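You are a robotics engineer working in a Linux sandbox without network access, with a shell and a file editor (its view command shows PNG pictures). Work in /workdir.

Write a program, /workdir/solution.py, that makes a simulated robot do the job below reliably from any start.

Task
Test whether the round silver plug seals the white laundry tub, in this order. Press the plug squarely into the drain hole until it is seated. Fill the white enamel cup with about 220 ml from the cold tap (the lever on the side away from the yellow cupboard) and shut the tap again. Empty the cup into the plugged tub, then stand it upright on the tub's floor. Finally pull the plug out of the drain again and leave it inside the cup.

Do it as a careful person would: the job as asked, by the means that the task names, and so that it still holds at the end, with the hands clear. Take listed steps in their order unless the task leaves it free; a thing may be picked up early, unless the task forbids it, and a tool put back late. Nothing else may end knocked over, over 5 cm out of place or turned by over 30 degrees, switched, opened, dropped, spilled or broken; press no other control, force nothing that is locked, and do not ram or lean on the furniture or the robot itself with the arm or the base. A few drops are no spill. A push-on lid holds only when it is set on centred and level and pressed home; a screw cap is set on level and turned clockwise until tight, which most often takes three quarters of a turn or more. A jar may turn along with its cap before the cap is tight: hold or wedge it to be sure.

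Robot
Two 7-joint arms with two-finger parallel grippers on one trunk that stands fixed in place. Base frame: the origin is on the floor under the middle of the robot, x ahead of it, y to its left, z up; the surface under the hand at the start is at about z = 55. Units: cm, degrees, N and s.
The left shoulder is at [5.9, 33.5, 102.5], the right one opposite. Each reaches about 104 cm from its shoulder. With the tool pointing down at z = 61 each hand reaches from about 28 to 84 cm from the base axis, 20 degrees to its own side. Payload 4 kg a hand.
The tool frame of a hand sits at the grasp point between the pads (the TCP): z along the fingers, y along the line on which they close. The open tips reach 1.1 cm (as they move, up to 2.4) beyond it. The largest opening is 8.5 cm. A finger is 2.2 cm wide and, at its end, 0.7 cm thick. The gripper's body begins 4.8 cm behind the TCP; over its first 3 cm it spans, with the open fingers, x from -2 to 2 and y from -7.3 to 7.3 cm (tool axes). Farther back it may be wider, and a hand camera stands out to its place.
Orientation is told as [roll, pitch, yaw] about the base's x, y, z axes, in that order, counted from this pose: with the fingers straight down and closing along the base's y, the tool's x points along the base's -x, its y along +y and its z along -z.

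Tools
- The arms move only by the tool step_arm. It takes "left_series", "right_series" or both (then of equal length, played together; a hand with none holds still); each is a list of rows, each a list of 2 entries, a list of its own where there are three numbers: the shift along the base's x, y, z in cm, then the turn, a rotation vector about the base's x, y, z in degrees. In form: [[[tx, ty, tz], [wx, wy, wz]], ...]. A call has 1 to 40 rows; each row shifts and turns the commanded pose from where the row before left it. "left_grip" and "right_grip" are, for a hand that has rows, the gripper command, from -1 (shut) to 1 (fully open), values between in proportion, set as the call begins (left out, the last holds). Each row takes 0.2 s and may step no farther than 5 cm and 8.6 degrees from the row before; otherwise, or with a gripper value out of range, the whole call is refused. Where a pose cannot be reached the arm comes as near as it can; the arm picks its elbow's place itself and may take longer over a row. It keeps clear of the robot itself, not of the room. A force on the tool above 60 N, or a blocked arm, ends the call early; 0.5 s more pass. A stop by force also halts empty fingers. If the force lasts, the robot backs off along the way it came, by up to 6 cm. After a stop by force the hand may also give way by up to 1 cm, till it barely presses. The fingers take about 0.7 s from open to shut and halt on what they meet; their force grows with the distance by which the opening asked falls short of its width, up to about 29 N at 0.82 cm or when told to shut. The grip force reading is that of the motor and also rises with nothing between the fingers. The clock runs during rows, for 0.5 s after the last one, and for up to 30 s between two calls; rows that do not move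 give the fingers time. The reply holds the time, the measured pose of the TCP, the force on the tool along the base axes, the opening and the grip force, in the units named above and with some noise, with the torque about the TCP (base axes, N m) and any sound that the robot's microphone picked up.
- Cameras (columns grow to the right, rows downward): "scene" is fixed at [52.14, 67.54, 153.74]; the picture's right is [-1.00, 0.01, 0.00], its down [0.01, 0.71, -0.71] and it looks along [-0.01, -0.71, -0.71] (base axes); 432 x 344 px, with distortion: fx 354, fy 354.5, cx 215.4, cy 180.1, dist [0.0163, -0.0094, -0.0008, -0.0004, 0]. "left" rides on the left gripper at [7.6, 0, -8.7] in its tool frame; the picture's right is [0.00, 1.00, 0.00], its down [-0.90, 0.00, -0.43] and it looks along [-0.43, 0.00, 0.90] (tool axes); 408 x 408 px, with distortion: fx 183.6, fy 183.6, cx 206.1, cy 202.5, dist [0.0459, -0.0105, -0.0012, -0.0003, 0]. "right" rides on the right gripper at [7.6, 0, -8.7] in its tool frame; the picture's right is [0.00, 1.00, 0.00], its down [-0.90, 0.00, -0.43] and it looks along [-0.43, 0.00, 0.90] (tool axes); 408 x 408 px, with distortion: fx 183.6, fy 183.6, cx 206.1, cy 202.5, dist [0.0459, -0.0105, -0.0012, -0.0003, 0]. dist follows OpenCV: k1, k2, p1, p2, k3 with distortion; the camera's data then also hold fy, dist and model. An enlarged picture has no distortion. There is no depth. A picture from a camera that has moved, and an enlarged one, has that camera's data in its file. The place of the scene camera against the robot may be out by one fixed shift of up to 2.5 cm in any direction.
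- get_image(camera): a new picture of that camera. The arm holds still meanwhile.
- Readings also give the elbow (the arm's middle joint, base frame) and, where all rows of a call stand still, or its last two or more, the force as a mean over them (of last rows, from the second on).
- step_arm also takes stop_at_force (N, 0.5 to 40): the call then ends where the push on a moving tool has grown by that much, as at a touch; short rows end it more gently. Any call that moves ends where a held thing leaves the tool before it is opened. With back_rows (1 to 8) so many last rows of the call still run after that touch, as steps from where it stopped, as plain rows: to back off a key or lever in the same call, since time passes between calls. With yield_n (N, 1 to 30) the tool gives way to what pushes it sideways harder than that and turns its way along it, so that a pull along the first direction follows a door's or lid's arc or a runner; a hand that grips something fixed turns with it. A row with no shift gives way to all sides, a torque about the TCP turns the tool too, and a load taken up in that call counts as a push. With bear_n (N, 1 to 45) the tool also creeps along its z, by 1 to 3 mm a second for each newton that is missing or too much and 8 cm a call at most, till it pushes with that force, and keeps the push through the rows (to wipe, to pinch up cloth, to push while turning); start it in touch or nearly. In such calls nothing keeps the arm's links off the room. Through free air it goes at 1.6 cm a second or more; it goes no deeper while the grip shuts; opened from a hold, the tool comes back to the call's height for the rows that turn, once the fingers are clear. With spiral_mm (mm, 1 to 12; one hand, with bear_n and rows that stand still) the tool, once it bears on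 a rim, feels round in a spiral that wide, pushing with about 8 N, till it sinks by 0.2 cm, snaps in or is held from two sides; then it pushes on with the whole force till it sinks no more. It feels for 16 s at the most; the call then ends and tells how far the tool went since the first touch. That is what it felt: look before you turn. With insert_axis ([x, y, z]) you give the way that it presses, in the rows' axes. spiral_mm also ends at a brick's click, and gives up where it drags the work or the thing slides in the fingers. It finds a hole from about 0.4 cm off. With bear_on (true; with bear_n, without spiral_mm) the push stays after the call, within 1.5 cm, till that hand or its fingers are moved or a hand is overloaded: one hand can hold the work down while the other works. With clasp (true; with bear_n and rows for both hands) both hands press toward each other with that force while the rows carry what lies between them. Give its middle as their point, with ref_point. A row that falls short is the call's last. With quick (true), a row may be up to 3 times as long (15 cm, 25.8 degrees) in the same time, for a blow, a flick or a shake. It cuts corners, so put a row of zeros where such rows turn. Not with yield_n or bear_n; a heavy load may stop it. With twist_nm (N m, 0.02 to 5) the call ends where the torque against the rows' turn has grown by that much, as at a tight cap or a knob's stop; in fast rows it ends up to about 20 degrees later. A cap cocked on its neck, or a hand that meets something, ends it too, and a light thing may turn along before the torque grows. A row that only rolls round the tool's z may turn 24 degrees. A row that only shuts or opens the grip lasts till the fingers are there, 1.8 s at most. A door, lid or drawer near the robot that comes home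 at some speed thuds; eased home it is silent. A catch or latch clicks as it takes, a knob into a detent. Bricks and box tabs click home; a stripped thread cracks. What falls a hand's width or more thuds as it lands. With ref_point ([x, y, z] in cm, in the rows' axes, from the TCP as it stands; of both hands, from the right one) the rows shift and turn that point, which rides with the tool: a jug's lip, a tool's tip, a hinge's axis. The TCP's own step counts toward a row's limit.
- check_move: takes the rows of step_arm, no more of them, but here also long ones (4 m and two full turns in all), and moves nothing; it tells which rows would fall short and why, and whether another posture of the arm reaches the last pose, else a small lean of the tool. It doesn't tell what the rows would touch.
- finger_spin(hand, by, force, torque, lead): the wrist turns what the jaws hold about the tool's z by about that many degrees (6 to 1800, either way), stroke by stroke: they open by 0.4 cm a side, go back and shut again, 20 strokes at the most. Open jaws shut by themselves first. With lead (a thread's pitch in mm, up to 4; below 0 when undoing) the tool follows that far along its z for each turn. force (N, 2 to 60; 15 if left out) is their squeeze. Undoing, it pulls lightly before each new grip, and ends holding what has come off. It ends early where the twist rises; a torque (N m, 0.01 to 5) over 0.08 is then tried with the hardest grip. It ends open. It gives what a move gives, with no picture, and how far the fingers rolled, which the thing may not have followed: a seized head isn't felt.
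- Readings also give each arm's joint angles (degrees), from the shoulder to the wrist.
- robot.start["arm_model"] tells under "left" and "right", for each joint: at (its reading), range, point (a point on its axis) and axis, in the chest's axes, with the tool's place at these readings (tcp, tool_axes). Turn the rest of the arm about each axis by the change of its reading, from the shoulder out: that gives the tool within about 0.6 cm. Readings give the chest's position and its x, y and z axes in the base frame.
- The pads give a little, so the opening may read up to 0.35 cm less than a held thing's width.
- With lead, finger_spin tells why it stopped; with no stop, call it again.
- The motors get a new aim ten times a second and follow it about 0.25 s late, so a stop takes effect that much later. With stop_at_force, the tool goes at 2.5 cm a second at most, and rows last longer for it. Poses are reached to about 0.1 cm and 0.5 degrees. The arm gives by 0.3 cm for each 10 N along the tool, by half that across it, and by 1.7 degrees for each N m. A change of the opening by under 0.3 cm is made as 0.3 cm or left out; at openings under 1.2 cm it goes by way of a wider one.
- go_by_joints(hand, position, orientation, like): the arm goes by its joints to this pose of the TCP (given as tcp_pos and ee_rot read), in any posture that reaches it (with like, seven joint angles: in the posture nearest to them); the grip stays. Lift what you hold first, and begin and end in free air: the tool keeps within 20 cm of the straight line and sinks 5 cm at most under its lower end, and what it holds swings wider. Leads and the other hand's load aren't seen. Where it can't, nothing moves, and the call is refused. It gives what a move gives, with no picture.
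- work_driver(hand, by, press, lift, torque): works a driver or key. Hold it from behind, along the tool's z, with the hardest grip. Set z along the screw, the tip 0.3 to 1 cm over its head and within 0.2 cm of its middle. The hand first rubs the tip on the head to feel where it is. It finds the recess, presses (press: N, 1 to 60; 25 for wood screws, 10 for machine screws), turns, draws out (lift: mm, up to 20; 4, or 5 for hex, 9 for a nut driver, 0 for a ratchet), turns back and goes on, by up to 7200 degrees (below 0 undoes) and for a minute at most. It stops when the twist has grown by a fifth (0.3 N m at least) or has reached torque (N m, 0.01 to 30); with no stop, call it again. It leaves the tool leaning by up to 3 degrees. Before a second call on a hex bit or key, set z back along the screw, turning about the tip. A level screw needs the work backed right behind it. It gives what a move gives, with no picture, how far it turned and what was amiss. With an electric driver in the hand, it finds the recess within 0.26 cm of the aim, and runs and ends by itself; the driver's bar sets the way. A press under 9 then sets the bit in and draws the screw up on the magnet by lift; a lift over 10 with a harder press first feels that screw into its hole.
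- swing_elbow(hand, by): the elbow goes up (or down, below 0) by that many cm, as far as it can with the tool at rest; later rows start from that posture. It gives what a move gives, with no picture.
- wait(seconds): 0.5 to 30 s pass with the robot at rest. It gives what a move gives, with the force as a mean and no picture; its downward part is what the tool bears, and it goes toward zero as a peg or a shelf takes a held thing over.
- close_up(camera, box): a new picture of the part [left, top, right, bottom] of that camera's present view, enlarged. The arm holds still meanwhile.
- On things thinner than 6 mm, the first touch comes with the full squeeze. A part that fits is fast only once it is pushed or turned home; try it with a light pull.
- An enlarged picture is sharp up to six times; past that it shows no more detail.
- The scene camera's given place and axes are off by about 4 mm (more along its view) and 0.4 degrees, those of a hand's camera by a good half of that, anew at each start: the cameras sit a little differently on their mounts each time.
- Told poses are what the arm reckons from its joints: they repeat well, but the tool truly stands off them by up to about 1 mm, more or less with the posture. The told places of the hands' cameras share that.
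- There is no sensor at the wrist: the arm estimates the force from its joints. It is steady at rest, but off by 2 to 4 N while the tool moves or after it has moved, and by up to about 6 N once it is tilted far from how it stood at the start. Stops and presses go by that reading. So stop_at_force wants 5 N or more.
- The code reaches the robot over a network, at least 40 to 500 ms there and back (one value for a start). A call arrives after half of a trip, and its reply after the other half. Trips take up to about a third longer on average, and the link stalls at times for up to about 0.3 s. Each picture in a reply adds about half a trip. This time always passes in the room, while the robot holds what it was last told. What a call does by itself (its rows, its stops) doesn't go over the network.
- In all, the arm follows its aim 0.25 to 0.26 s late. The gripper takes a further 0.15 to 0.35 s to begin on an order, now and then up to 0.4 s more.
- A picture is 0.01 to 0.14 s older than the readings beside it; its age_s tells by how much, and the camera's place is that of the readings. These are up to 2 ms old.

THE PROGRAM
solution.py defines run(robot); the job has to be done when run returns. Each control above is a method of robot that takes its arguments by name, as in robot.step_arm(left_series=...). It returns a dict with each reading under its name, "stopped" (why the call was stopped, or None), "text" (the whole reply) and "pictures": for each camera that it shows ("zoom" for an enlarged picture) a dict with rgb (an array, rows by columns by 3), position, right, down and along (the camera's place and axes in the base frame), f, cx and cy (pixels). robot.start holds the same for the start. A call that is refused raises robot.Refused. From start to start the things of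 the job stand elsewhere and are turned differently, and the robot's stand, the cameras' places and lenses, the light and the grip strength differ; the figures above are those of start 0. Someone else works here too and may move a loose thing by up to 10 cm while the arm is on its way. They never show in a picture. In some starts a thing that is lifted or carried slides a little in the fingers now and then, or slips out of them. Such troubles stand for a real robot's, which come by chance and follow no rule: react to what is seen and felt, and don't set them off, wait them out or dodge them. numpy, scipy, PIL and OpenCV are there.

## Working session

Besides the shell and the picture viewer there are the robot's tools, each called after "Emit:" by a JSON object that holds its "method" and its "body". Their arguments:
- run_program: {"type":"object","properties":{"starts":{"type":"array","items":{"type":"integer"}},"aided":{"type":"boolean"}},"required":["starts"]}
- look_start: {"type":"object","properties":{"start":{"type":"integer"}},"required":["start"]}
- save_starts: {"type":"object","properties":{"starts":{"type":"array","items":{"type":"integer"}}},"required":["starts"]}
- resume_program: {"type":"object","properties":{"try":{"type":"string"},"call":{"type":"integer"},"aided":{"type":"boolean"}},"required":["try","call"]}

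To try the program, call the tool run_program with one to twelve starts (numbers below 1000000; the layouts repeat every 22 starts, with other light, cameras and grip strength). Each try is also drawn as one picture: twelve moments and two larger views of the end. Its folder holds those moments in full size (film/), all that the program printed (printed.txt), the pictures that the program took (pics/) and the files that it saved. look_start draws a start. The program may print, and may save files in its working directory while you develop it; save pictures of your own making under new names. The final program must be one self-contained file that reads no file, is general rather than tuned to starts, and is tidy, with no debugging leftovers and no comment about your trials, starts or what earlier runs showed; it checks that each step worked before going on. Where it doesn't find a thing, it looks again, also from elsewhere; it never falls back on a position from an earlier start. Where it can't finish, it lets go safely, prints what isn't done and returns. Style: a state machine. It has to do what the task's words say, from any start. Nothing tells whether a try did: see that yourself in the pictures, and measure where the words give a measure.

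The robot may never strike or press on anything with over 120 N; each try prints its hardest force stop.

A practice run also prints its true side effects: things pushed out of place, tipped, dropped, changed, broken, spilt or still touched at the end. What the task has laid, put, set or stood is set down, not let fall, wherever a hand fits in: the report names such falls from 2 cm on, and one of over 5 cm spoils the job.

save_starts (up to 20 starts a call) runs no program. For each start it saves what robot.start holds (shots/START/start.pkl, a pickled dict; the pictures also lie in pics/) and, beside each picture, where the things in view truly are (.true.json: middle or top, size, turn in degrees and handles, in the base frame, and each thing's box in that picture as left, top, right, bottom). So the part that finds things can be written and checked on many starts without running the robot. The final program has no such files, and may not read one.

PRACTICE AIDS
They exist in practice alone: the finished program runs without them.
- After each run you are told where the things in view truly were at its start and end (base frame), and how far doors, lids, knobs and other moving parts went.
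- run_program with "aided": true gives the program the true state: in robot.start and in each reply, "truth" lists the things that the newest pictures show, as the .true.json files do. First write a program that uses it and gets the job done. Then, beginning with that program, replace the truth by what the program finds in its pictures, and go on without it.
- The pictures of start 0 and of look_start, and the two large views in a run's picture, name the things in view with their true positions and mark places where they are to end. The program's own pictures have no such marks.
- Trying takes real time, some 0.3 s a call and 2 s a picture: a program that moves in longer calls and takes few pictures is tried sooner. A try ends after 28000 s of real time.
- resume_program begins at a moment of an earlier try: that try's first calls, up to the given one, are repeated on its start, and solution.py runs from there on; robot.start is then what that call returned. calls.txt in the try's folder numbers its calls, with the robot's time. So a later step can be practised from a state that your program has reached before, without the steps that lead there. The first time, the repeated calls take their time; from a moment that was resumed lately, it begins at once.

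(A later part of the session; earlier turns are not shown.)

```bash
cd /workdir; grep -h "frame err" runs/020*/log.txt | paste - - ; grep -h "  tub" runs/020*/log.txt | awk '{print $NF}' | paste - - | tr '\n' ';'; echo; grep "handle" runs/020*/log.txt | cut -c10-; grep "held" runs/020*/log.txt | grep -v "left the" | sed 's/runs.020_start//;s/.log.txt//' | sed 's/\[[^]]*\] slid/slid/'
```

```text
  frame err [-0.23  0.08] 0.14	  frame err [-0.22  0.15] 0.14
  frame err [-0.4  -1.41] -0.35	  frame err [0.05 0.17] -0.11
  frame err [0.22 0.47] 0.00	  frame err [ 0.29 -0.06] 0.09
  frame err [0.43 0.09] -0.38	  frame err [ 0.17 -0.15] 0.15
  frame err [ 0.79 -0.68] 0.11	  frame err [-0.13  0.1 ] -0.07
  frame err [-0.31  0.1 ] 0.00	  frame err [0.17 0.2 ] 0.27
  frame err [-0.13 -0.65] 0.47	  frame err [ 0.29 -0.05] 0.19
  frame err [ 0.38 -1.01] -0.08	  frame err [-0.03 -0.39] 0.13
  frame err [0.05 0.09] 0.11	  frame err [0.1  0.02] -0.02
  frame err [-1.13 -0.53] 2.69	  frame err [ 0.06 -0.27] -0.04
  frame err [-0.6  -0.29] -0.08	  frame err [-0.19  0.19] -0.21
  frame err [ 0.82 -0.73] -0.08	  frame err [ 0.01 -0.11] -0.70
1.03	1.49;0.73	1.05;1.03	1.37;1.04	1.13;0.62	0.83;1.25	1.57;0.78	1.07;0.69	1.22;0.85	1.20;0.63	1.14;0.87	1.09;0.89	1.10;
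start0/log.txt:  handle 202 margin 0.62 err 1
start0/log.txt:  handle 268 margin 0.24 err -1
start10/log.txt:  handle 30 margin 0.71 err 1
start13/log.txt:  handle 282 margin 0.54 err -1
start13/log.txt:  handle 280 margin 0.22 err -0
start16/log.txt:  handle 38 margin 0.42 err 1
start2/log.txt:  handle 207 margin 0.08 err -138
start2/log.txt:  handle 345 margin 0.11 err -0
start2/log.txt:  handle 345 margin 0.09 err -0
start2/log.txt:  handle 210 margin 0.06 err -135
start20/log.txt:  handle 146 margin 0.33 err -0
start21/log.txt:  handle 252 margin 0.11 err 58
start21/log.txt:  handle 252 margin 0.25 err 58
start4/log.txt:  handle 231 margin 0.50 err 0
start5/log.txt:  handle 80 margin 0.22 err -2
start7/log.txt:  handle 154 margin 0.17 err 1
start7/log.txt:  handle 154 margin 0.27 err 1
start8/log.txt:  handle 354 margin 0.17 err -0
start8/log.txt:  handle 354 margin 0.26 err -0
start9/log.txt:  handle 222 margin 0.23 err -1
0:  held plug #26 slid [-0.09  0.11 -0.01] tilt 5 (was 0) q 0.30 err [-0.22  0.19 -0.03] true tilt 0
0:  held cup #48 slid [ 0.09  0.19 -0.1 ] tilt 0 (was 0) q 0.61 err [ 0.01  0.22 -0.1 ] true tilt 1
0:  held cup #52 slid [ 0.16 -0.13 -0.81] tilt 1 (was 1) q 0.52 err [ 0.19 -0.03  0.06] true tilt 5
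0:  held cup #107 slid [-0.1   0.11 -0.12] tilt 0 (was 0) q 0.55 err [ 0.06  0.21 -0.12] true tilt 0
0:  held cup #129 slid [ 0.03 -0.   -0.25] tilt 0 (was 0) q 0.44 err [ 0.29 -0.05 -0.25] true tilt 0
0:  held cup #135 slid [ 1.06 -1.02 -0.56] tilt 114 (was 115) q 0.33 err [ 1.33 -4.56  1.39] true tilt 113
0:  held cup #139 slid [-0.16 -0.57 -0.04] tilt 2 (was 1) q 0.41 err [-0.28 -2.01 -0.18] true tilt 6
0:  held plug #165 slid [-0.08 -0.14 -0.35] tilt 1 (was 0) q 0.47 err [ 0.19 -0.03 -0.34] true tilt 0
10:  held plug #38 slid [-0.01 -0.03 -0.44] tilt 2 (was 0) q 0.60 err [ 0.02 -0.05 -0.06] true tilt 1
10:  held cup #67 slid [ 0.18 -0.28  0.07] tilt 0 (was 0) q 0.53 err [ 0.04 -0.11  0.07] true tilt 1
10:  held cup #71 slid [ 0.55 -0.25 -0.7 ] tilt 1 (was 1) q 0.41 err [ 0.86 -0.25 -0.05] true tilt 6
10:  held cup #129 slid [-0.11 -0.02 -0.07] tilt 0 (was 0) q 0.56 err [-0.05 -0.11 -0.07] true tilt 0
10:  held cup #135 slid [ 0.63  0.86 -0.  ] tilt 112 (was 115) q 0.53 err [1.42 4.16 1.41] true tilt 109
10:  held cup #139 slid [-0.03  0.31  0.04] tilt 4 (was 3) q 0.52 err [ 1.37  0.52 -4.35] true tilt 8
10:  held plug #154 slid [ 0.05 -0.13 -0.01] tilt 0 (was 0) q 0.54 err [-0.11 -0.22  0.02] true tilt 0
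13:  held plug #39 slid [-0.14  0.4   0.45] tilt 0 (was 0) q 0.31 err [-0.31  0.5   0.49] true tilt 0
13:  held plug #56 slid [ 0.24 -0.    0.69] tilt 1 (was 0) q 0.50 err [0.18 0.05 0.76] true tilt 0
13:  held cup #79 slid [-0.1  -0.01  0.7 ] tilt 0 (was 0) q 0.62 err [-0.1  -0.11  0.7 ] true tilt 1
13:  held cup #83 slid [ 0.11  0.2  -0.7 ] tilt 1 (was 1) q 0.51 err [0.19 0.01 0.92] true tilt 6
13:  held cup #139 slid [-0.34 -0.46 -0.79] tilt 8 (was 0) q 0.58 err [-0.2  -0.37 -0.79] true tilt 0
13:  held cup #145 slid [-0.51  2.19 -2.33] tilt 107 (was 123) q 0.37 err [0.24 5.16 0.38] true tilt 106
13:  held cup #149 slid [0.66 0.41 0.01] tilt 9 (was 7) q 0.40 err [ 0.44  2.29 -4.8 ] true tilt 11
13:  held plug #164 slid [ 0.08  0.31 -0.13] tilt 5 (was 0) q 0.44 err [-0.08  0.2  -0.11] true tilt 0
16:  held plug #30 slid [ 0.01 -0.2  -0.43] tilt 2 (was 0) q 0.55 err [ 0.01 -0.14 -0.42] true tilt 0
16:  held plug #58 slid [-0.12  0.08 -0.1 ] tilt 1 (was 0) q 0.55 err [-0.06  0.15 -0.05] true tilt 0
16:  held cup #80 slid [ 0.07 -0.33 -0.08] tilt 0 (was 0) q 0.65 err [ 0.04 -0.21  0.02] true tilt 1
16:  held cup #84 slid [ 0.15  0.2  -0.73] tilt 1 (was 1) q 0.53 err [0.5  0.02 0.2 ] true tilt 6
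16:  held cup #137 slid [0.27 0.1  0.02] tilt 3 (was 0) q 0.57 err [0.35 0.57 0.02] true tilt 0
16:  held cup #143 slid [0.3  0.64 0.31] tilt 112 (was 111) q 0.53 err [1.3  3.48 2.87] true tilt 113
16:  held cup #147 slid [-0.04  0.04  0.02] tilt 3 (was 3) q 0.51 err [0.25 0.61 0.18] true tilt 6
16:  held plug #162 slid [-0.1   0.01 -0.09] tilt 1 (was 1) q 0.53 err [-0.01  0.09 -0.04] true tilt 1
2:  held cup #30 slid [-0.2  -0.15 -0.57] tilt 0 (was 0) q 0.57 err [-0.18 -0.25 -0.57] true tilt 1
2:  held cup #34 slid [-0.32 -0.03 -0.84] tilt 0 (was 0) q 0.45 err [-0.67 -0.33 -0.59] true tilt 5
2:  held plug #56 slid [-0.05  0.06  0.32] tilt 1 (was 0) q 0.42 err [-0.04 -0.06  0.36] true tilt 0
2:  held cup #84 slid [-0.15  0.09 -0.65] tilt 0 (was 0) q 0.59 err [-0.16 -0.18 -0.55] true tilt 2
2:  held cup #88 slid [ 0.13 -0.06 -0.61] tilt 2 (was 1) q 0.49 err [ 0.09  0.06 -0.58] true tilt 6
2:  held cup #142 slid [0.05 0.07 0.18] tilt 3 (was 0) q 0.56 err [ 0.07 -0.07  0.18] true tilt 1
2:  held cup #148 slid [ 0.47 -0.62 -0.05] tilt 109 (was 112) q 0.49 err [ 1.98 -4.33  0.37] true tilt 113
2:  held cup #152 slid [-0.31  0.17  0.02] tilt 3 (was 6) q 0.50 err [0.15 0.17 0.4 ] true tilt 6
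2:  held plug #167 slid [ 0.08 -0.11  0.24] tilt 1 (was 0) q 0.51 err [-0.1  -0.11  0.18] true tilt 0
21:  held cup #25 slid [ 0.26 -0.28 -0.24] tilt 1 (was 0) q 0.51 err [ 0.14 -0.19 -0.14] true tilt 2
21:  held cup #29 slid [ 0.17 -0.11 -0.38] tilt 1 (was 1) q 0.51 err [ 0.26 -0.36 -0.2 ] true tilt 5
21:  held plug #48 slid [ 0.07  0.03 -0.14] tilt 0 (was 0) q 0.54 err [-0.    0.11 -0.09] true tilt 0
21:  held cup #72 slid [ 0.2  -0.3  -0.16] tilt 0 (was 0) q 0.63 err [-0.02 -0.08 -0.16] true tilt 1
21:  held cup #76 slid [-0.12 -0.62 -0.67] tilt 5 (was 1) q 0.50 err [ 0.14 -0.61  0.  ] true tilt 6
21:  held cup #133 slid [ 0.2  -0.21 -0.11] tilt 3 (was 0) q 0.56 err [ 0.34 -0.12 -0.01] true tilt 1
21:  held cup #139 slid [ 1.09 -0.1  -0.78] tilt 105 (was 112) q 0.53 err [ 4.39 -1.41  0.01] true tilt 104
21:  held cup #143 slid [ 0.9  -0.43  0.08] tilt 18 (was 10) q 0.54 err [ 2.62 -0.51 -3.87] true tilt 17
21:  held plug #158 slid [-0.08  0.1  -0.01] tilt 9 (was 0) q 0.36 err [-0.23  0.24 -0.02] true tilt 0
4:  held plug #29 slid [-0.08  0.08  0.4 ] tilt 1 (was 1) q 0.47 err [ 0.28 -0.1   0.56] true tilt 0
4:  held cup #58 slid [ 0.14 -0.03  0.29] tilt 0 (was 0) q 0.58 err [ 0.06 -0.1   0.49] true tilt 3
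4:  held cup #62 slid [ 0.57  0.36 -0.53] tilt 5 (was 1) q 0.49 err [0.63 0.12 0.75] true tilt 7
4:  held cup #111 slid [-0.31 -0.15  0.4 ] tilt 1 (was 0) q 0.57 err [-0.16  0.01  0.4 ] true tilt 0
4:  held cup #117 slid [0.18 0.8  0.38] tilt 117 (was 115) q 0.54 err [2.64 2.93 1.23] true tilt 112
4:  held cup #121 slid [-0.13  0.61  0.18] tilt 3 (was 2) q 0.52 err [0.28 0.26 0.83] true tilt 6
4:  held plug #136 slid [-0.06  0.3   0.32] tilt 1 (was 0) q 0.50 err [0.15 0.2  0.31] true tilt 0
5:  held plug #32 slid [ 0.22  0.04 -0.64] tilt 11 (was 0) q 0.30 err [ 0.38  0.18 -0.68] true tilt 0
5:  held plug #53 slid [-0.03  0.24  0.65] tilt 0 (was 0) q 0.54 err [-0.2  -0.01  0.74] true tilt 0
5:  held cup #80 slid [-0.28 -0.06  0.05] tilt 0 (was 0) q 0.53 err [-0.09  0.13  0.05] true tilt 1
5:  held cup #84 slid [ 0.3   0.73 -1.03] tilt 2 (was 1) q 0.42 err [ 0.56  0.82 -0.15] true tilt 6
5:  held cup #95 slid [ 0.05 -0.07  0.06] tilt 0 (was 0) q 0.44 err [ 0.04 -0.18  0.16] true tilt 1
5:  held cup #99 slid [ 0.34  0.77 -0.9 ] tilt 2 (was 0) q 0.41 err [ 0.6   0.78 -0.01] true tilt 5
5:  held cup #111 slid [-0.01  0.04  0.03] tilt 0 (was 0) q 0.64 err [-0.01  0.05  0.03] true tilt 0
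5:  held cup #115 slid [-0.14 -0.32 -0.86] tilt 0 (was 0) q 0.53 err [-0.08 -0.41  0.26] true tilt 6
5:  held cup #168 slid [ 0.08 -0.11  0.06] tilt 0 (was 0) q 0.47 err [ 0.15 -0.11  0.06] true tilt 0
5:  held cup #174 slid [-0.97  0.33  2.93] tilt 135 (was 115) q 0.31 err [-1.33  3.62  4.32] true tilt 113
5:  held cup #178 slid [-0.75  0.26 -0.19] tilt 20 (was 20) q 0.31 err [ 1.92 -0.16 -0.72] true tilt 6
5:  held plug #210 slid [0.24 0.11 0.95] tilt 6 (was 0) q 0.37 err [0.07 0.21 0.92] true tilt 0
7:  held plug #36 slid [ 0.32 -0.12 -1.16] tilt 13 (was 1) q 0.33 err [ 0.23 -0.41 -1.11] true tilt 0
7:  held cup #68 slid [ 0.1  -0.11 -0.21] tilt 1 (was 0) q 0.61 err [ 0.05 -0.02 -0.01] true tilt 3
7:  held cup #72 slid [ 0.03 -0.08 -0.58] tilt 1 (was 1) q 0.52 err [ 0.02 -0.24  0.09] true tilt 6
7:  held cup #125 slid [ 0.02 -0.21  0.15] tilt 3 (was 0) q 0.54 err [ 0.11 -0.2   0.25] true tilt 1
7:  held cup #131 slid [ 0.52 -0.27  0.13] tilt 111 (was 111) q 0.50 err [ 2.34 -2.86  2.05] true tilt 112
7:  held cup #135 slid [-0.06  0.12  0.04] tilt 3 (was 4) q 0.56 err [-0.34 -0.3   0.73] true tilt 7
7:  held plug #156 slid [1.31 0.58 1.71] tilt 9 (was 0) q 0.39 err [1.34 0.64 1.75] true tilt 0
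7:  held plug #174 slid [-0.23  0.2   0.19] tilt 7 (was 0) q 0.35 err [-0.18  0.32  0.23] true tilt 0
8:  held plug #35 slid [-0.14 -0.15  0.54] tilt 1 (was 0) q 0.32 err [-0.06 -0.06  0.48] true tilt 0
8:  held plug #51 slid [-0.12 -0.02  0.11] tilt 1 (was 0) q 0.47 err [-0.01  0.08  0.09] true tilt 0
8:  held plug #86 slid [-0.06 -0.    0.38] tilt 0 (was 0) q 0.50 err [-0.1  -0.18  0.43] true tilt 0
8:  held cup #107 slid [-0.03 -0.29  0.31] tilt 0 (was 0) q 0.63 err [ 0.05 -0.22  0.41] true tilt 1
8:  held cup #111 slid [ 0.04  0.21 -0.6 ] tilt 0 (was 1) q 0.52 err [0.44 0.01 0.46] true tilt 5
8:  held cup #164 slid [-0.23  0.04  0.4 ] tilt 1 (was 0) q 0.52 err [ 0.04 -0.08  0.4 ] true tilt 0
8:  held cup #170 slid [ 0.93  1.1  -1.36] tilt 102 (was 116) q 0.52 err [1.9  3.08 1.89] true tilt 105
8:  held cup #174 slid [ 0.01 -0.02  0.06] tilt 12 (was 12) q 0.52 err [ 0.27 -0.48 -3.94] true tilt 11
8:  held plug #188 slid [0.04 0.09 0.22] tilt 1 (was 0) q 0.45 err [-0.06  0.15  0.21] true tilt 0
9:  held plug #65 slid [ 0.18 -0.02 -1.04] tilt 3 (was 1) q 0.41 err [ 0.34  0.07 -0.17] true tilt 0
9:  held cup #89 slid [ 0.11 -0.2  -0.26] tilt 1 (was 0) q 0.58 err [-0.05 -0.08 -0.06] true tilt 3
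9:  held cup #93 slid [ 0.33  0.17 -0.64] tilt 3 (was 1) q 0.52 err [ 0.53 -0.08  0.11] true tilt 7
9:  held cup #145 slid [ 0.04 -0.21 -0.21] tilt 2 (was 0) q 0.57 err [ 0.3  -0.12 -0.21] true tilt 1
9:  held cup #151 slid [ 0.34 -0.69 -0.05] tilt 111 (was 113) q 0.52 err [ 1.03 -3.83  2.59] true tilt 113
9:  held cup #155 slid [0.15 0.27 0.08] tilt 1 (was 5) q 0.55 err [-0.32 -0.06  0.04] true tilt 6
9:  held plug #169 slid [ 0.11  0.17 -0.33] tilt 1 (was 1) q 0.48 err [ 0.17  0.13 -0.24] true tilt 1
```

```bash
cd /workdir && ls && wc -l src/*.py && cat src/a_head.py
```

```text
__pycache__
aided.py
build.py
dev.py
ds.py
e1.py
e2.py
grid.py
kin.py
lib0.py
m1.py
m2.py
m3.py
m4.py
mont.py
ortho.py
pics
pl.py
runs
shots
sol.py
solution.py
src
src_v1
start0
t1.py
t2.py
t3.py
t4.py
t5.py
t6.py
tab.py
tr.py
v
vk.py
vp.py
  285 src/a_head.py
  295 src/b_plan.py
  166 src/c_moves.py
  206 src/d_see.py
  487 src/e_job.py
 1439 total
"""Leak test of a laundry tub: plug the drain, pour in a measured cup of cold water, unplug.

Lengths are in cm and angles in degrees. Once the tub has been found, everything is reckoned in
its frame: the origin on the ground under the drain, x toward the tap, y toward the hot side, z up.
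A pose of a hand is (x, y, z, heading, lean, roll); see `attitude`.
"""
from collections import Counter
from contextlib import suppress

import cv2
import numpy as np
from scipy import ndimage
from scipy.sparse.csgraph import dijkstra
from scipy.spatial.transform import Rotation

HANDS = ("left", "right")
UP = np.array([0.0, 0.0, 1.0])
CAMERA = np.array([7.6, 0.0, -8.7])        # a hand camera's place in its tool frame
CAMERA_AXES = np.array([[0.0, 1.0, 0.0], [-0.903, 0.0, -0.43], [-0.43, 0.0, 0.903]])    # right, down, along

# The tub and its tap.
FLOOR, DECK = 55.0, 86.0
BASIN = (-24.7, 18.7, 25.2)                # front, back and half width of the floor
SHELL = (-27.55, 33.75, 28.0)              # the same outside, with the deck
TAP_X, OUTLET_X, OUTLET_Z = 27.2, 8.2, 107.5
LEVER_PIVOT = np.array([TAP_X, 0.0, 91.0])
COLD_LEVER = np.array([TAP_X, -7.2, 97.5])
FLANGE_R = 4.5

# The plug and the cup.
PLUG_R, PLUG_HEIGHT, KNOB_R, KNOB_Z = 3.4, 2.7, 1.0, 2.2
BEAD_R, WALL_R, BORE_R = 4.33, 4.12, 3.9
CUP_HEIGHT, CUP_BOTTOM = 8.0, 0.7
RIM = FLOOR + CUP_HEIGHT
FILL_SPOT = np.array([OUTLET_X + 1.0, 0.0, FLOOR])
DRAIN = np.array([0.0, 0.0, FLOOR])
WANTED_ML = 220.0


class Setback(Exception):
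    """A step did not work; `state` names the state to go on from, if not the same one."""

    def __init__(self, what, state=None):
        super().__init__(what)
        self.state = state


class NoWay(Setback):
    """The arms cannot do a movement as things stand."""


# ---------------------------------------------------------------- geometry

def turn(rotvec):
    return Rotation.from_rotvec(np.radians(rotvec)).as_matrix()


def bearing(angle):
    """Level unit vectors at these angles from x."""
    a = np.radians(angle)
    return np.stack([np.cos(a), np.sin(a), np.zeros_like(a)], -1)


def wrapped(angle):
    return (angle + 180.0) % 360.0 - 180.0


def attitude(poses):
    """Tool axes: the fingers lean from straight down toward the heading, then roll about
    themselves. At roll 0 the camera is on the low side of the hand, at 180 on top."""
    a = np.asarray(poses, float)[..., 3:].reshape(-1, 3) * [1, -1, 1] + [0, 180, 0]
    return Rotation.from_euler("ZYZ", a, degrees=True).as_matrix().reshape(np.shape(poses)[:-1] + (3, 3))


def pose(position, heading, lean, roll):
    angles = np.stack(np.broadcast_arrays(heading, lean, roll), -1).astype(float)
    return np.concatenate(np.broadcast_arrays(np.asarray(position, float), angles), -1)


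def shifted(poses, by):
    out = np.array(poses, float)
    out[..., :3] += by
    return out


def backed(poses, distance):
    """The poses drawn back along their fingers."""
    return shifted(poses, -attitude(poses)[..., 2] * distance)


def between(keys, cm=3.0, degrees=12.0):
    """Poses along the straight lines through key poses (..., keys, 6), and each one's leg."""
    out, legs = [keys[..., 0, :]], [0]
    for leg in range(1, keys.shape[-2]):
        a, b = keys[..., leg - 1, :], keys[..., leg, :]
        span = np.linalg.norm((b - a)[..., :3], axis=-1).max(), np.abs((b - a)[..., 3:]).sum(-1).max()
        count = int(max(1, np.ceil(span[0] / cm), np.ceil(span[1] / degrees)))
        out += [a + (b - a) * k / count for k in range(1, count + 1)]
        legs += [leg] * count
    return np.stack(out, -2), np.array(legs)


def ring(radius, count):
    return radius * bearing(np.arange(count) * 360.0 / count)


def balls(centres, radius):
    centres = np.asarray(centres, float)
    return np.concatenate([centres, np.broadcast_to(np.reshape(radius, (-1, 1)), centres.shape[:-1] + (1,))], -1)


def placed(shape, position, axes):
    """Balls given in a moving frame, at each of its places."""
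    centres = shape[..., :3] @ np.swapaxes(axes, -1, -2) + position[..., None, :]
    return np.concatenate([centres, np.broadcast_to(shape[..., 3:], centres.shape[:-1] + (1,))], -1)


def pad_reach(width):
    """How far the finger tips stand beyond the TCP at this opening."""
    return np.sqrt(5.715 ** 2 - (width / 2 - 0.49) ** 2) - 3.3


def hand_shape(width):
    """Balls that cover a hand with this opening, in its tool frame."""
    tip, half = pad_reach(width), width / 2
    side = [(x, half + y, tip - z, r) for x in (-0.7, 0.7) for y, z, r in ((0.35, 0.4, 0.45), (0.5, 1.7, 0.6))]
    side += [(0, half + 0.8, tip - 3.1, 1.2), (0, half + 0.9, tip - 4.9, 1.7), (0, half + 2.2, tip - 5.1, 1.3),
             (0, half / 2 + 4.1, tip / 2 - 6.3, 1.3), (0, 5.7, -7.6, 1.5), (0, 2.5, -7.0, 2.6),
             (7.7, 0.8, -9.8, 2.7), (5.3, 2.4, -15.3, 3.0)]
    middle = [(0, 0, -4.8, 2.4), (0, 0, -9.5, 4.0), (-3.6, 0, -10, 2.6)] + [(0, 0, z, 4.2) for z in (-13, -17, -21, -25)]
    return np.array(side + [(x, -y, z, r) for x, y, z, r in side] + middle, float)


def plug_shape(foot):
    return balls(foot + ring(PLUG_R - 0.5, 10) + UP, 0.5)


def cup_shape(foot, handle):
    body = [balls(foot + ring(BEAD_R - 1.5, 8) + z * UP, 1.7) for z in (2.3, 6.6)]
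    return np.vstack(body + [balls([foot + 5.8 * bearing(handle) + 5.0 * UP], 2.0)])


# ---------------------------------------------------------------- the room

def box_distance(points, low, high):
    out = np.maximum(np.subtract(low, points, dtype=points.dtype), np.subtract(points, high, dtype=points.dtype))
    return np.linalg.norm(np.maximum(out, 0), axis=-1) + np.minimum(out.max(-1), 0)


def rod_distance(points, a, b, radius):
    along = np.subtract(b, a)
    part = np.clip((points - a) @ along / (along @ along), 0, 1)
    return np.linalg.norm(points - a - part[..., None] * along, axis=-1) - radius


def tap_rods():
    reach = (TAP_X - OUTLET_X) / 2
    arch = [(TAP_X, 0, DECK)] + [(TAP_X - reach + reach * np.cos(a), 0, 112 + reach * np.sin(a))
                                 for a in np.linspace(0, np.pi, 6)] + [(OUTLET_X, 0, OUTLET_Z + 1)]
    return [(a, b, 1.5) for a, b in zip(arch, arch[1:])] + [
        ((TAP_X, 0, DECK), (TAP_X, 0, 93.5), 2.6), ((TAP_X, -6.6, 91), (TAP_X, 6.6, 91), 1.5),
        ((TAP_X, 6.4, 91), (TAP_X, 7.3, 98.4), 0.8), ((TAP_X, -6.4, 91), (TAP_X, -7.3, 98.4), 0.8)]


class Room:
    """What an arm has to keep clear of: the furniture, the robot's stand and loose `things` (balls)."""
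    FAR = 8.0
    FURNITURE = [((-14, 88, 0), (40, 300, 300)), ((24, -67, 0), (40, -45, 300)), ((-30, -300, 0), (40, -73, 300))]

    def __init__(self, frame, things=(), water=False):
        self.frame = frame
        self.things = np.vstack([np.zeros((0, 4)), *things])
        self.rods = tap_rods() + [((OUTLET_X, 0, RIM), (OUTLET_X, 0, OUTLET_Z), 1.0)] * water

    def gap(self, shape, headroom=1.0):
        """The free space round each of these balls, counted up to FAR. Heights are known better
        than places, so the space over the floor and the deck may count `headroom` times."""
        p, radius = shape[..., :3].reshape(-1, 3), shape[..., 3].ravel()
        inside = np.minimum(np.minimum(p[:, 0] - BASIN[0], BASIN[1] - p[:, 0]), BASIN[2] - np.abs(p[:, 1]))
        shell = box_distance(p, (SHELL[0], -SHELL[2], 0), (SHELL[1], SHELL[2], DECK))
        gap = np.where(inside > 0, np.hypot(inside, np.maximum(p[:, 2] - DECK, 0)), shell)
        gap = np.where((shell < p[:, 2] - DECK + 1e-6) & (inside <= 0), radius + (shell - radius) * headroom, gap)
        gap = np.minimum(np.minimum(gap, SHELL[1] - p[:, 0]), radius + (p[:, 2] - FLOOR - radius) * headroom)
        reach = radius + self.FAR
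        near = np.abs(p[:, 1]) > 45 - reach
        for low, high in self.FURNITURE:
            gap[near] = np.minimum(gap[near], box_distance(p[near], low, high))
        near = (np.abs(p[:, 1]) < 8 + reach) & (p[:, 0] > OUTLET_X - 2 - reach) & (p[:, 2] < 124 + reach)
        gap[near] = np.minimum(gap[near], np.min([rod_distance(p[near], *rod) for rod in self.rods], 0))
        if len(self.things):
            centres, sizes = self.things[:, :3], self.things[:, 3]
            near = box_distance(p, centres.min(0), centres.max(0)) < sizes.max() + reach
            square = (p[near] ** 2).sum(1)[:, None] + (centres ** 2).sum(1) - 2 * p[near] @ centres.T
            gap[near] = np.minimum(gap[near], (np.sqrt(np.maximum(square, 0)) - sizes).min(1))
        x, y, z = self.frame.to_base(p).T
        stand = np.minimum(np.hypot(np.maximum(x - 18, 0), np.maximum(z - 76, 0)), np.hypot(x, y) - 6)
        gap = np.minimum(gap, np.minimum(stand, x + 28))
        return np.minimum(gap - radius, self.FAR).reshape(shape.shape[:-1])


class Frame:
    """Where the tub stands in the robot's base frame."""

    def __init__(self, x=0.0, y=0.0, angle=0.0):
        self.origin, self.angle, self.axes = np.array([x, y, 0.0]), angle, turn(angle * UP)

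    def to_base(self, points):
        return points @ self.axes.T + self.origin

    def from_base(self, points):
        return (points - self.origin) @ self.axes


# ---------------------------------------------------------------- the arms

class Arm:
    """The kinematics of one arm in the tub's frame; postures are rows of seven joint angles."""

    def __init__(self, model, chest, chest_axes, frame):
        axes = np.array(chest_axes, float) @ frame.axes
        self.zero = np.array(model["at"], float)
        self.low, self.high = np.array(model["range"], float).T
        self.points = frame.from_base(np.array(chest, float)) + np.array(model["point"] + [model["tcp"]]) @ axes
        self.axes = np.array(model["axis"]) @ axes
        self.axes /= np.linalg.norm(self.axes, axis=1, keepdims=True)
        self.tool = Rotation.from_matrix((np.array(model["tool_axes"]) @ axes).T).as_matrix()
        self.cross = np.array([np.cross(np.eye(3), axis) for axis in self.axes])

    def forward(self, postures):
        """The TCP, the tool's axes, and the joints' points and axes."""
        angles = np.radians(np.atleast_2d(postures) - self.zero)[..., None, None]
        turned = np.broadcast_to(np.eye(3), (len(angles), 3, 3))
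        points, axes = [np.broadcast_to(self.points[0], (len(angles), 3))], []
        for i, k in enumerate(self.cross):
            axes.append(turned @ self.axes[i])
            turned = turned @ (np.eye(3) + np.sin(angles[:, i]) * k + (1 - np.cos(angles[:, i])) * (k @ k))
            points.append(points[-1] + turned @ (self.points[i + 1] - self.points[i]))
        return points[7], turned @ self.tool, np.stack(points[:7], 1), np.stack(axes, 1)

    def reach(self, postures, position, axes, steps):
        """Moves the joints as little as it can toward tool poses, like the arm's own controller.
        Gives the postures and what is left of the way."""
        for step in range(steps + 1):
            tcp, tool, points, joint_axes = self.forward(postures)
            rest = np.c_[(position - tcp) / 30, Rotation.from_matrix(axes @ np.swapaxes(tool, 1, 2)).as_rotvec()]
            if step == steps:
                return postures, 30 * np.linalg.norm(rest, axis=1)
            rates = np.concatenate([np.cross(joint_axes, tcp[:, None] - points) / 30, joint_axes], 2)
            move = (rates @ np.linalg.solve(np.swapaxes(rates, 1, 2) @ rates + 1e-3 * np.eye(6), rest[..., None]))[..., 0]
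            move *= np.minimum(1, 0.5 / (np.abs(move).max(1, keepdims=True) + 1e-9))
            postures = np.clip(postures + np.degrees(move), self.low, self.high)

    def links(self, postures):
        """Balls that cover the arm from the shoulder to the wrist, with the TCP and the tool's axes."""
        tcp, tool, points, _ = self.forward(postures)
        shoulder, elbow, wrist = points[:, 1:2], points[:, 3:4], points[:, 5:6]
        part = np.linspace(0.2, 1, 5)[:, None]
        centres = np.concatenate([shoulder + (elbow - shoulder) * part[1:], elbow + (wrist - elbow) * part], 1)
        return balls(centres, [6, 6, 6.5, 7.5, 6.5, 5.5, 5, 5, 6]), tcp, tool

    def base(self):
        return balls(self.points[1] - np.outer([0, 8, 16, 24], UP), 6.5)

    def body(self, posture, width):
        links, tcp, tool = self.links(posture)
        return np.vstack([self.base(), links[0], placed(hand_shape(width), tcp, tool)[0]])

    def slack(self, postures):
        """The least room that any joint has left."""
        return np.minimum(postures - self.low, self.high - postures).min(-1)

    def link_gap(self, links, room, hand):
        """The least free space round the links, also between the upper arm and the hand."""
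        upper = np.concatenate([np.broadcast_to(self.base(), (len(links), 4, 4)), links[:, :3]], 1)
        ends = np.concatenate([links[:, -1:], hand[:, ::3]], 1)
        apart = np.linalg.norm(upper[:, None, :, :3] - ends[:, :, None, :3], axis=-1) - upper[:, None, :, 3] - ends[..., 3:]
        return np.minimum(room.gap(links).min(1), apart.min((1, 2)) - 2)

    def natural(self, wrists, rng):
        """Random postures with the elbow up that roughly face these places of the wrist."""
        postures = rng.uniform([-45, -20, -70, 40, -130, -100, -150], [45, 70, 70, 130, 130, 100, 150], (len(wrists), 7))
        toward, ahead = wrists - self.points[1], np.cross(self.axes[1], UP)
        swing = np.degrees(np.arctan2(toward[:, 1], toward[:, 0]) - np.arctan2(ahead[1], ahead[0]))
        postures[:, 0] += wrapped(self.zero[0] + self.axes[0, 2] * swing)
        return np.clip(postures, self.low, self.high)
```

```bash
cd /workdir && cat src/b_plan.py
```

```text
# ---------------------------------------------------------------- planning

class Options:
    """Ways to do one movement: key poses (n, keys, 6) with a cost for each way. `load` (balls,
    as they stand at the key `taken`) rides in the hand from there to the key `left`."""

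    def __init__(self, keys, cost, width, load=None, taken=0, left=0):
        self.keys, self.cost, self.width = np.stack(keys, 1), np.array(cost, float), width
        self.load, self.taken, self.left = load, taken, left

    def shape(self, rows, leg):
        hand = np.broadcast_to(hand_shape(self.width), (len(rows),) + hand_shape(self.width).shape)
        if self.load is None or not self.taken < leg <= self.left:
            return hand
        grasp = self.keys[rows, self.taken]
        axes = np.swapaxes(attitude(grasp), 1, 2)
        return np.concatenate([hand, placed(self.load, -(axes @ grasp[:, :3, None])[..., 0], axes)], 1)


def crowding(gap, wanted):
    return np.maximum(1 - gap / wanted, 0) ** 2


def rehearse(arm, room, options, rows, postures):
    """Plays these options from these first postures; gives a cost for each, infinite where it fails."""
    path, legs = between(options.keys[rows])
    axes, postures = attitude(path), postures.copy()
    worst, alive = np.zeros((4, len(rows))), np.arange(len(rows))
    for step, leg in enumerate(legs):
        q, miss = arm.reach(postures[alive], path[alive, step, :3], axes[alive, step], 3)
        links, tcp, tool = arm.links(q)
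        gap, slack = arm.link_gap(links, room, placed(hand_shape(options.width), tcp, tool)), arm.slack(q)
        odd = crowding(np.abs(q[:, 1]), 15) + crowding(np.abs(q[:, 5]), 20) + crowding(q[:, 3], 35)
        jump = np.abs(q - postures[alive]).max(1)
        worst[:, alive] = np.maximum(worst[:, alive], [crowding(gap, 7), crowding(slack, 30), odd, jump / 60])
        postures[alive] = q
        alive = alive[(miss < 0.3) & (gap > 1.0) & (slack > 5) & (jump < 35)]
        if not len(alive):
            break
    cost = np.full(len(rows), np.inf)
    cost[alive] = np.array([6, 3, 1.5, 1]) @ worst[:, alive]
    return cost


def screen(arm, room, options):
    """The cost of options for the hand alone; infinite where it is out of reach, touches or
    was not tried because there are enough."""
    wrists = options.keys[..., :3] - 31 * attitude(options.keys)[..., 2]
    stretch = np.linalg.norm(wrists - arm.points[1], axis=-1)
    guess = options.cost + 2 * crowding(73 - stretch.max(1), 8)
    waiting = np.flatnonzero((stretch.max(1) < 72.5) & (stretch.min(1) > 26) & np.isfinite(guess))
    waiting = waiting[np.argsort(guess[waiting] + 3 * (waiting * 0.618 % 1))]
    cost = np.full(len(guess), np.inf)
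    for first in range(0, len(waiting), 500):
        rows = waiting[first:first + 500]
        path, legs = between(options.keys[rows], 3.0, 15.0)
        alive, total, least = np.arange(len(rows)), np.zeros(len(rows)), np.full(len(rows), Room.FAR)
        for step in np.argsort(np.arange(len(legs)) * 0.618 % 1):
            at = path[alive, step]
            gap = room.gap(placed(options.shape(rows[alive], legs[step]), at[:, :3], attitude(at)), headroom=4).min(1)
            total[alive] += crowding(gap, 5) / len(legs)
            least[alive] = np.minimum(least[alive], gap)
            alive = alive[gap > 0.25]
            if not len(alive):
                break
        cost[rows[alive]] = (guess[rows] + 4 * total + 3 * crowding(least, 2.5))[alive]
        if np.isfinite(cost).sum() > 300:
            break
    return cost


def best_ways(arm, room, options, posture, rng, count=6):
    """The cheapest options for this arm, each as (cost, row, first posture)."""
    cost = screen(arm, room, options)
    rows = np.argsort(cost + rng.uniform(0, 1.5, len(cost)))[:min(160, np.isfinite(cost).sum())]
    if not len(rows):
        return []
    rows = np.resize(rows, min(1600, 60 * len(rows)))
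    first, axes = options.keys[rows, 0], attitude(options.keys[rows, 0])
    seeds = arm.natural(first[:, :3] - 31 * axes[..., 2], rng)
    seeds[:len(rows) // 8] = posture
    seeds, miss = arm.reach(seeds, first[:, :3], axes, 24)
    good = (miss < 0.1) & (arm.slack(seeds) > 8)
    rows, seeds = rows[good], seeds[good]
    if not len(rows):
        return []
    cost = cost[rows] + rehearse(arm, room, options, rows, seeds) + joint_distance(seeds, posture) / 150
    return [(cost[i], rows[i], seeds[i]) for i in np.argsort(cost)[:count] if np.isfinite(cost[i])]


def joint_distance(a, b):
    return np.linalg.norm((a - b) * [1, 1, 0.8, 0.8, 0.5, 0.5, 0.3], axis=-1)


def route(arm, room, shape, start, goal, rng):
    """Postures that lead from start to goal in straight, free lines of the joints, or None."""
    def gaps(postures):
        links, tcp, tool = arm.links(postures)
        hand = placed(shape, tcp, tool)
        return np.minimum(arm.link_gap(links, room, hand), room.gap(hand).min(1))

    ends = np.array([start, goal])
    allowed = gaps(ends) - 0.3

    def free(postures):
        eased = allowed + 0.1 * joint_distance(postures[:, None], ends)
        return gaps(postures) > np.minimum(eased.min(1), 3.5)

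    mix = rng.choice([0, 1, 0.3, 0.5, 0.7], (700, 1))
    spread = rng.uniform(5, 45, (700, 1)) * [1, 1, 1, 1, 1.5, 1.2, 1.5]
    nodes = np.clip(start + mix * (goal - start) + spread * rng.normal(size=(700, 7)), arm.low + 10, arm.high - 10)
    nodes = np.vstack([ends, nodes[gaps(nodes) > np.minimum(4.5, allowed.min() + 2)][:200]])
    length = joint_distance(nodes[:, None], nodes) + 10
    checked = np.zeros(length.shape, bool)
    for _ in range(900):
        before = dijkstra(length, indices=0, return_predecessors=True)[1]
        if before[1] < 0:
            return None
        chain = [1]
        while chain[-1]:
            chain.append(before[chain[-1]])
        for a, b in zip(chain, chain[1:]):
            if not checked[a, b]:
                checked[a, b] = checked[b, a] = True
                if not free(np.linspace(nodes[a], nodes[b], int(length[a, b] / 2.5))).all():
                    length[a, b] = length[b, a] = 0
                    break
        else:
            return nodes[chain[::-1]]
    return None


# ---------------------------------------------------------------- the robot

def other(hand):
    return HANDS[1 - HANDS.index(hand)]


class Body:
    """The robot's controls and readings in the tub's frame, and its planned movements."""

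    def __init__(self, robot):
        self.robot, self.readings = robot, dict(robot.start)
        self.rng = np.random.default_rng(0)
        self.rest = {}
        self.set_frame(Frame())

    def set_frame(self, frame):
        start = self.robot.start
        self.frame = frame
        self.arms = {hand: Arm(start["arm_model"][hand], start["chest position"], start["chest axes"], frame)
                     for hand in HANDS}

    def call(self, control, **arguments):
        try:
            reply = getattr(self.robot, control)(**arguments)
        except self.robot.Refused as refusal:
            raise Setback(f"{control} was refused: {refusal}") from None
        self.readings.update(reply)
        return reply

    def tcp(self, hand):
        return self.frame.from_base(np.array(self.readings[hand + "_tcp_pos"]))

    def axes(self, hand):
        turned = Rotation.from_euler("xyz", self.readings[hand + "_ee_rot"], degrees=True).as_matrix()
        return self.frame.axes.T @ turned @ np.diag([-1.0, 1.0, -1.0])

    def posture(self, hand):
        return np.array(self.readings[hand + "_joint angles"], float)

    def width(self, hand):
        return self.readings[hand + "_width"]

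    def force(self, hand):
        return np.array(self.readings[hand + "_wrist_force"]) @ self.frame.axes

    def clock(self):
        return self.readings["clock"]

    def picture(self, hand, points):
        """A picture from a hand's camera, enlarged so that these points just fit in."""
        lens = self.robot.start["pictures"][hand]
        size = len(lens["rgb"])
        seen = (points - self.tcp(hand) - self.axes(hand) @ CAMERA) @ self.axes(hand) @ CAMERA_AXES.T
        pixels = np.clip(lens["f"] * seen[:, :2] / np.maximum(seen[:, 2:], 1) + [lens["cx"], lens["cy"]], 0, size)
        half = np.clip(np.ptp(pixels, axis=0).max() / 2 + 3, size / 12, size / 2)
        middle = np.clip((pixels.min(0) + pixels.max(0)) / 2, half, size - half)
        box = [int(edge) for edge in (*(middle - half), *(middle + half))]
        return Picture(self.call("close_up", camera=hand, box=box)["pictures"]["zoom"], self.frame)

    def wait(self, seconds):
        self.call("wait", seconds=float(np.clip(seconds, 0.5, 30)))

    def grip(self, hand, width):
        """Drives the fingers to this opening; 0 squeezes with all force."""
        self.call("step_arm", **{hand + "_series": [[[0, 0, 0], [0, 0, 0]]] * 3, hand + "_grip": width / 4.25 - 1})

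    def step(self, hand, shifts, turns, **options):
        """Runs rows given in the tub's frame; tells why they were stopped, if they were."""
        rows = np.stack([shifts, turns], 1) @ self.frame.axes.T
        for first in range(0, len(rows), 40):
            stopped = self.call("step_arm", **{hand + "_series": rows[first:first + 40].tolist()}, **options)["stopped"]
            if stopped:
                return stopped
        return None

    def nudge(self, hand, shift, cm=1.0, **options):
        count = int(np.linalg.norm(shift) / cm) + 1
        return self.step(hand, np.tile(np.divide(shift, count), (count, 1)), np.zeros((count, 3)), **options)

    def bear(self, hand, way, newtons, **options):
        """Pushes that way with this force for a moment; gives the force that was reached."""
        still = np.zeros((12, 3))
        self.step(hand, still, still, bear_n=newtons, insert_axis=(self.frame.axes @ way).tolist(), **options)
        return -self.force(hand) @ way

    def follow(self, hand, keys, cm=2.0, degrees=5.0, **options):
        """Goes from where the hand is through these key poses, and checks that it has arrived."""
        path = between(np.atleast_2d(keys), cm, degrees)[0]
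        points = np.vstack([self.tcp(hand), path[:, :3]])
        axes = np.concatenate([[self.axes(hand)], attitude(path)])
        shifts = np.diff(points, axis=0)
        turns = np.degrees(Rotation.from_matrix(axes[1:] @ np.swapaxes(axes[:-1], 1, 2)).as_rotvec())
        parts = np.ceil(np.maximum(np.linalg.norm(shifts, axis=1) / cm, np.linalg.norm(turns, axis=1) / degrees) - 0.01)
        parts = np.maximum(parts, 1).astype(int)
        stopped = self.step(hand, *(np.repeat(rows / parts[:, None], parts, 0) for rows in (shifts, turns)), **options)
        if stopped or np.linalg.norm(self.tcp(hand) - points[-1]) > 1.5:
            raise Setback(f"the {hand} hand did not get through: {stopped or 'it fell short'}")

    def withdraw(self, hand):
        """Draws a hand back and up, away from whatever lies at its fingers, as far as there is room."""
        tcp, tool = self.tcp(hand), self.axes(hand)
        ways = np.array([9 * UP, 6 * UP - 4 * tool[:, 2], 2 * UP - 8 * tool[:, 2], -8 * tool[:, 2]])
        path = tcp + ways[:, None] * np.linspace(0.1, 1, 10)[:, None]
        gaps = Room(self.frame).gap(placed(hand_shape(self.width(hand)), path, tool)).min(2)
        best = (np.minimum(gaps, 2).sum(1) + 5 * np.minimum(gaps.min(1), 0.5)).argmax()
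        self.nudge(hand, ways[best] * np.cumprod(gaps[best] > min(gaps[best, 0], 0.5) - 0.2).mean(), stop_at_force=15)

    def travel(self, hand, goal, things):
        """Takes an arm to a posture by its joints, round everything; tells whether there is a way."""
        arm, beside = self.arms[hand], other(hand)
        room = Room(self.frame, [*things, self.arms[beside].body(self.posture(beside), self.width(beside))])
        stops = route(arm, room, hand_shape(self.width(hand)), self.posture(hand), goal, self.rng)
        if stops is None:
            return False
        for a, b in zip(stops, stops[1:]):
            count = int(np.ceil(joint_distance(a, b) / 35))
            for posture in np.linspace(a, b, count + 1)[1:]:
                tcp, tool = (value[0] for value in arm.forward(posture)[:2])
                angles = Rotation.from_matrix(self.frame.axes @ tool @ np.diag([-1.0, 1.0, -1.0])).as_euler("xyz", degrees=True)
                reply = self.call("go_by_joints", hand=hand, position=self.frame.to_base(tcp).tolist(),
                                  orientation=angles.tolist(), like=posture.tolist())
                if reply["stopped"] or joint_distance(self.posture(hand), posture) > 20:
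                    raise Setback(f"the {hand} arm did not get through: {reply['stopped'] or 'it took another posture'}")
        return True

    def rest_posture(self, hand):
        """A posture drawn back toward the shoulder, out of the other arm's way."""
        if hand not in self.rest:
            wanted = np.array([22.0, 38.0 if hand == "left" else -38.0, 112.0])
            offset = self.rng.normal(0, 5, (300, 3))
            keys = [pose(self.frame.from_base(wanted + offset), self.rng.uniform(-180, 180, 300), 0, 0)]
            options = Options(keys, np.linalg.norm(offset, axis=1) / 5, 3.0)
            ways = best_ways(self.arms[hand], Room(self.frame), options, self.posture(hand), self.rng)
            self.rest[hand] = ways[0][2] if ways else self.posture(hand)
        return self.rest[hand]

    def park(self, hand, things):
        goal = self.rest_posture(hand)
        if joint_distance(self.posture(hand), goal) > 15 and not self.travel(hand, goal, things):
            raise Setback(f"there is no free way to draw the {hand} arm back")

    def engage(self, options, things, aims=(), busy=None, water=False):
        """Picks the best hand and option, parks the other arm and travels to the first key pose.
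        `things` stay in the way throughout, `aims` until then. With `busy`, a hand and the balls
        of the room that its arm needs, that arm stays where it is."""
        ways, rooms = [], {}
        if options.load is not None:
            options.load[:, 3] -= np.maximum(0.5 - Room(self.frame, things).gap(options.load, headroom=4), 0)
        for hand in [other(busy[0])] if busy else HANDS:
            beside = busy[1] if busy else self.arms[other(hand)].body(self.rest_posture(other(hand)), 4.0)
            rooms[hand] = Room(self.frame, [*things, beside], water)
            ways += [(*way, hand) for way in best_ways(self.arms[hand], rooms[hand], options, self.posture(hand), self.rng)]
        for _, row, posture, hand in sorted(ways, key=lambda way: way[0]):
            if not busy:
                self.park(other(hand), [*things, *aims])
            if abs(self.width(hand) - options.width) > 0.3:
                self.grip(hand, options.width)
            if self.travel(hand, posture, [*things, *aims]) and np.isfinite(
                    rehearse(self.arms[hand], rooms[hand], options, [row], self.posture(hand)[None])[0]):
                return hand, options.keys[row].copy()
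        raise NoWay("no free way was found")
```

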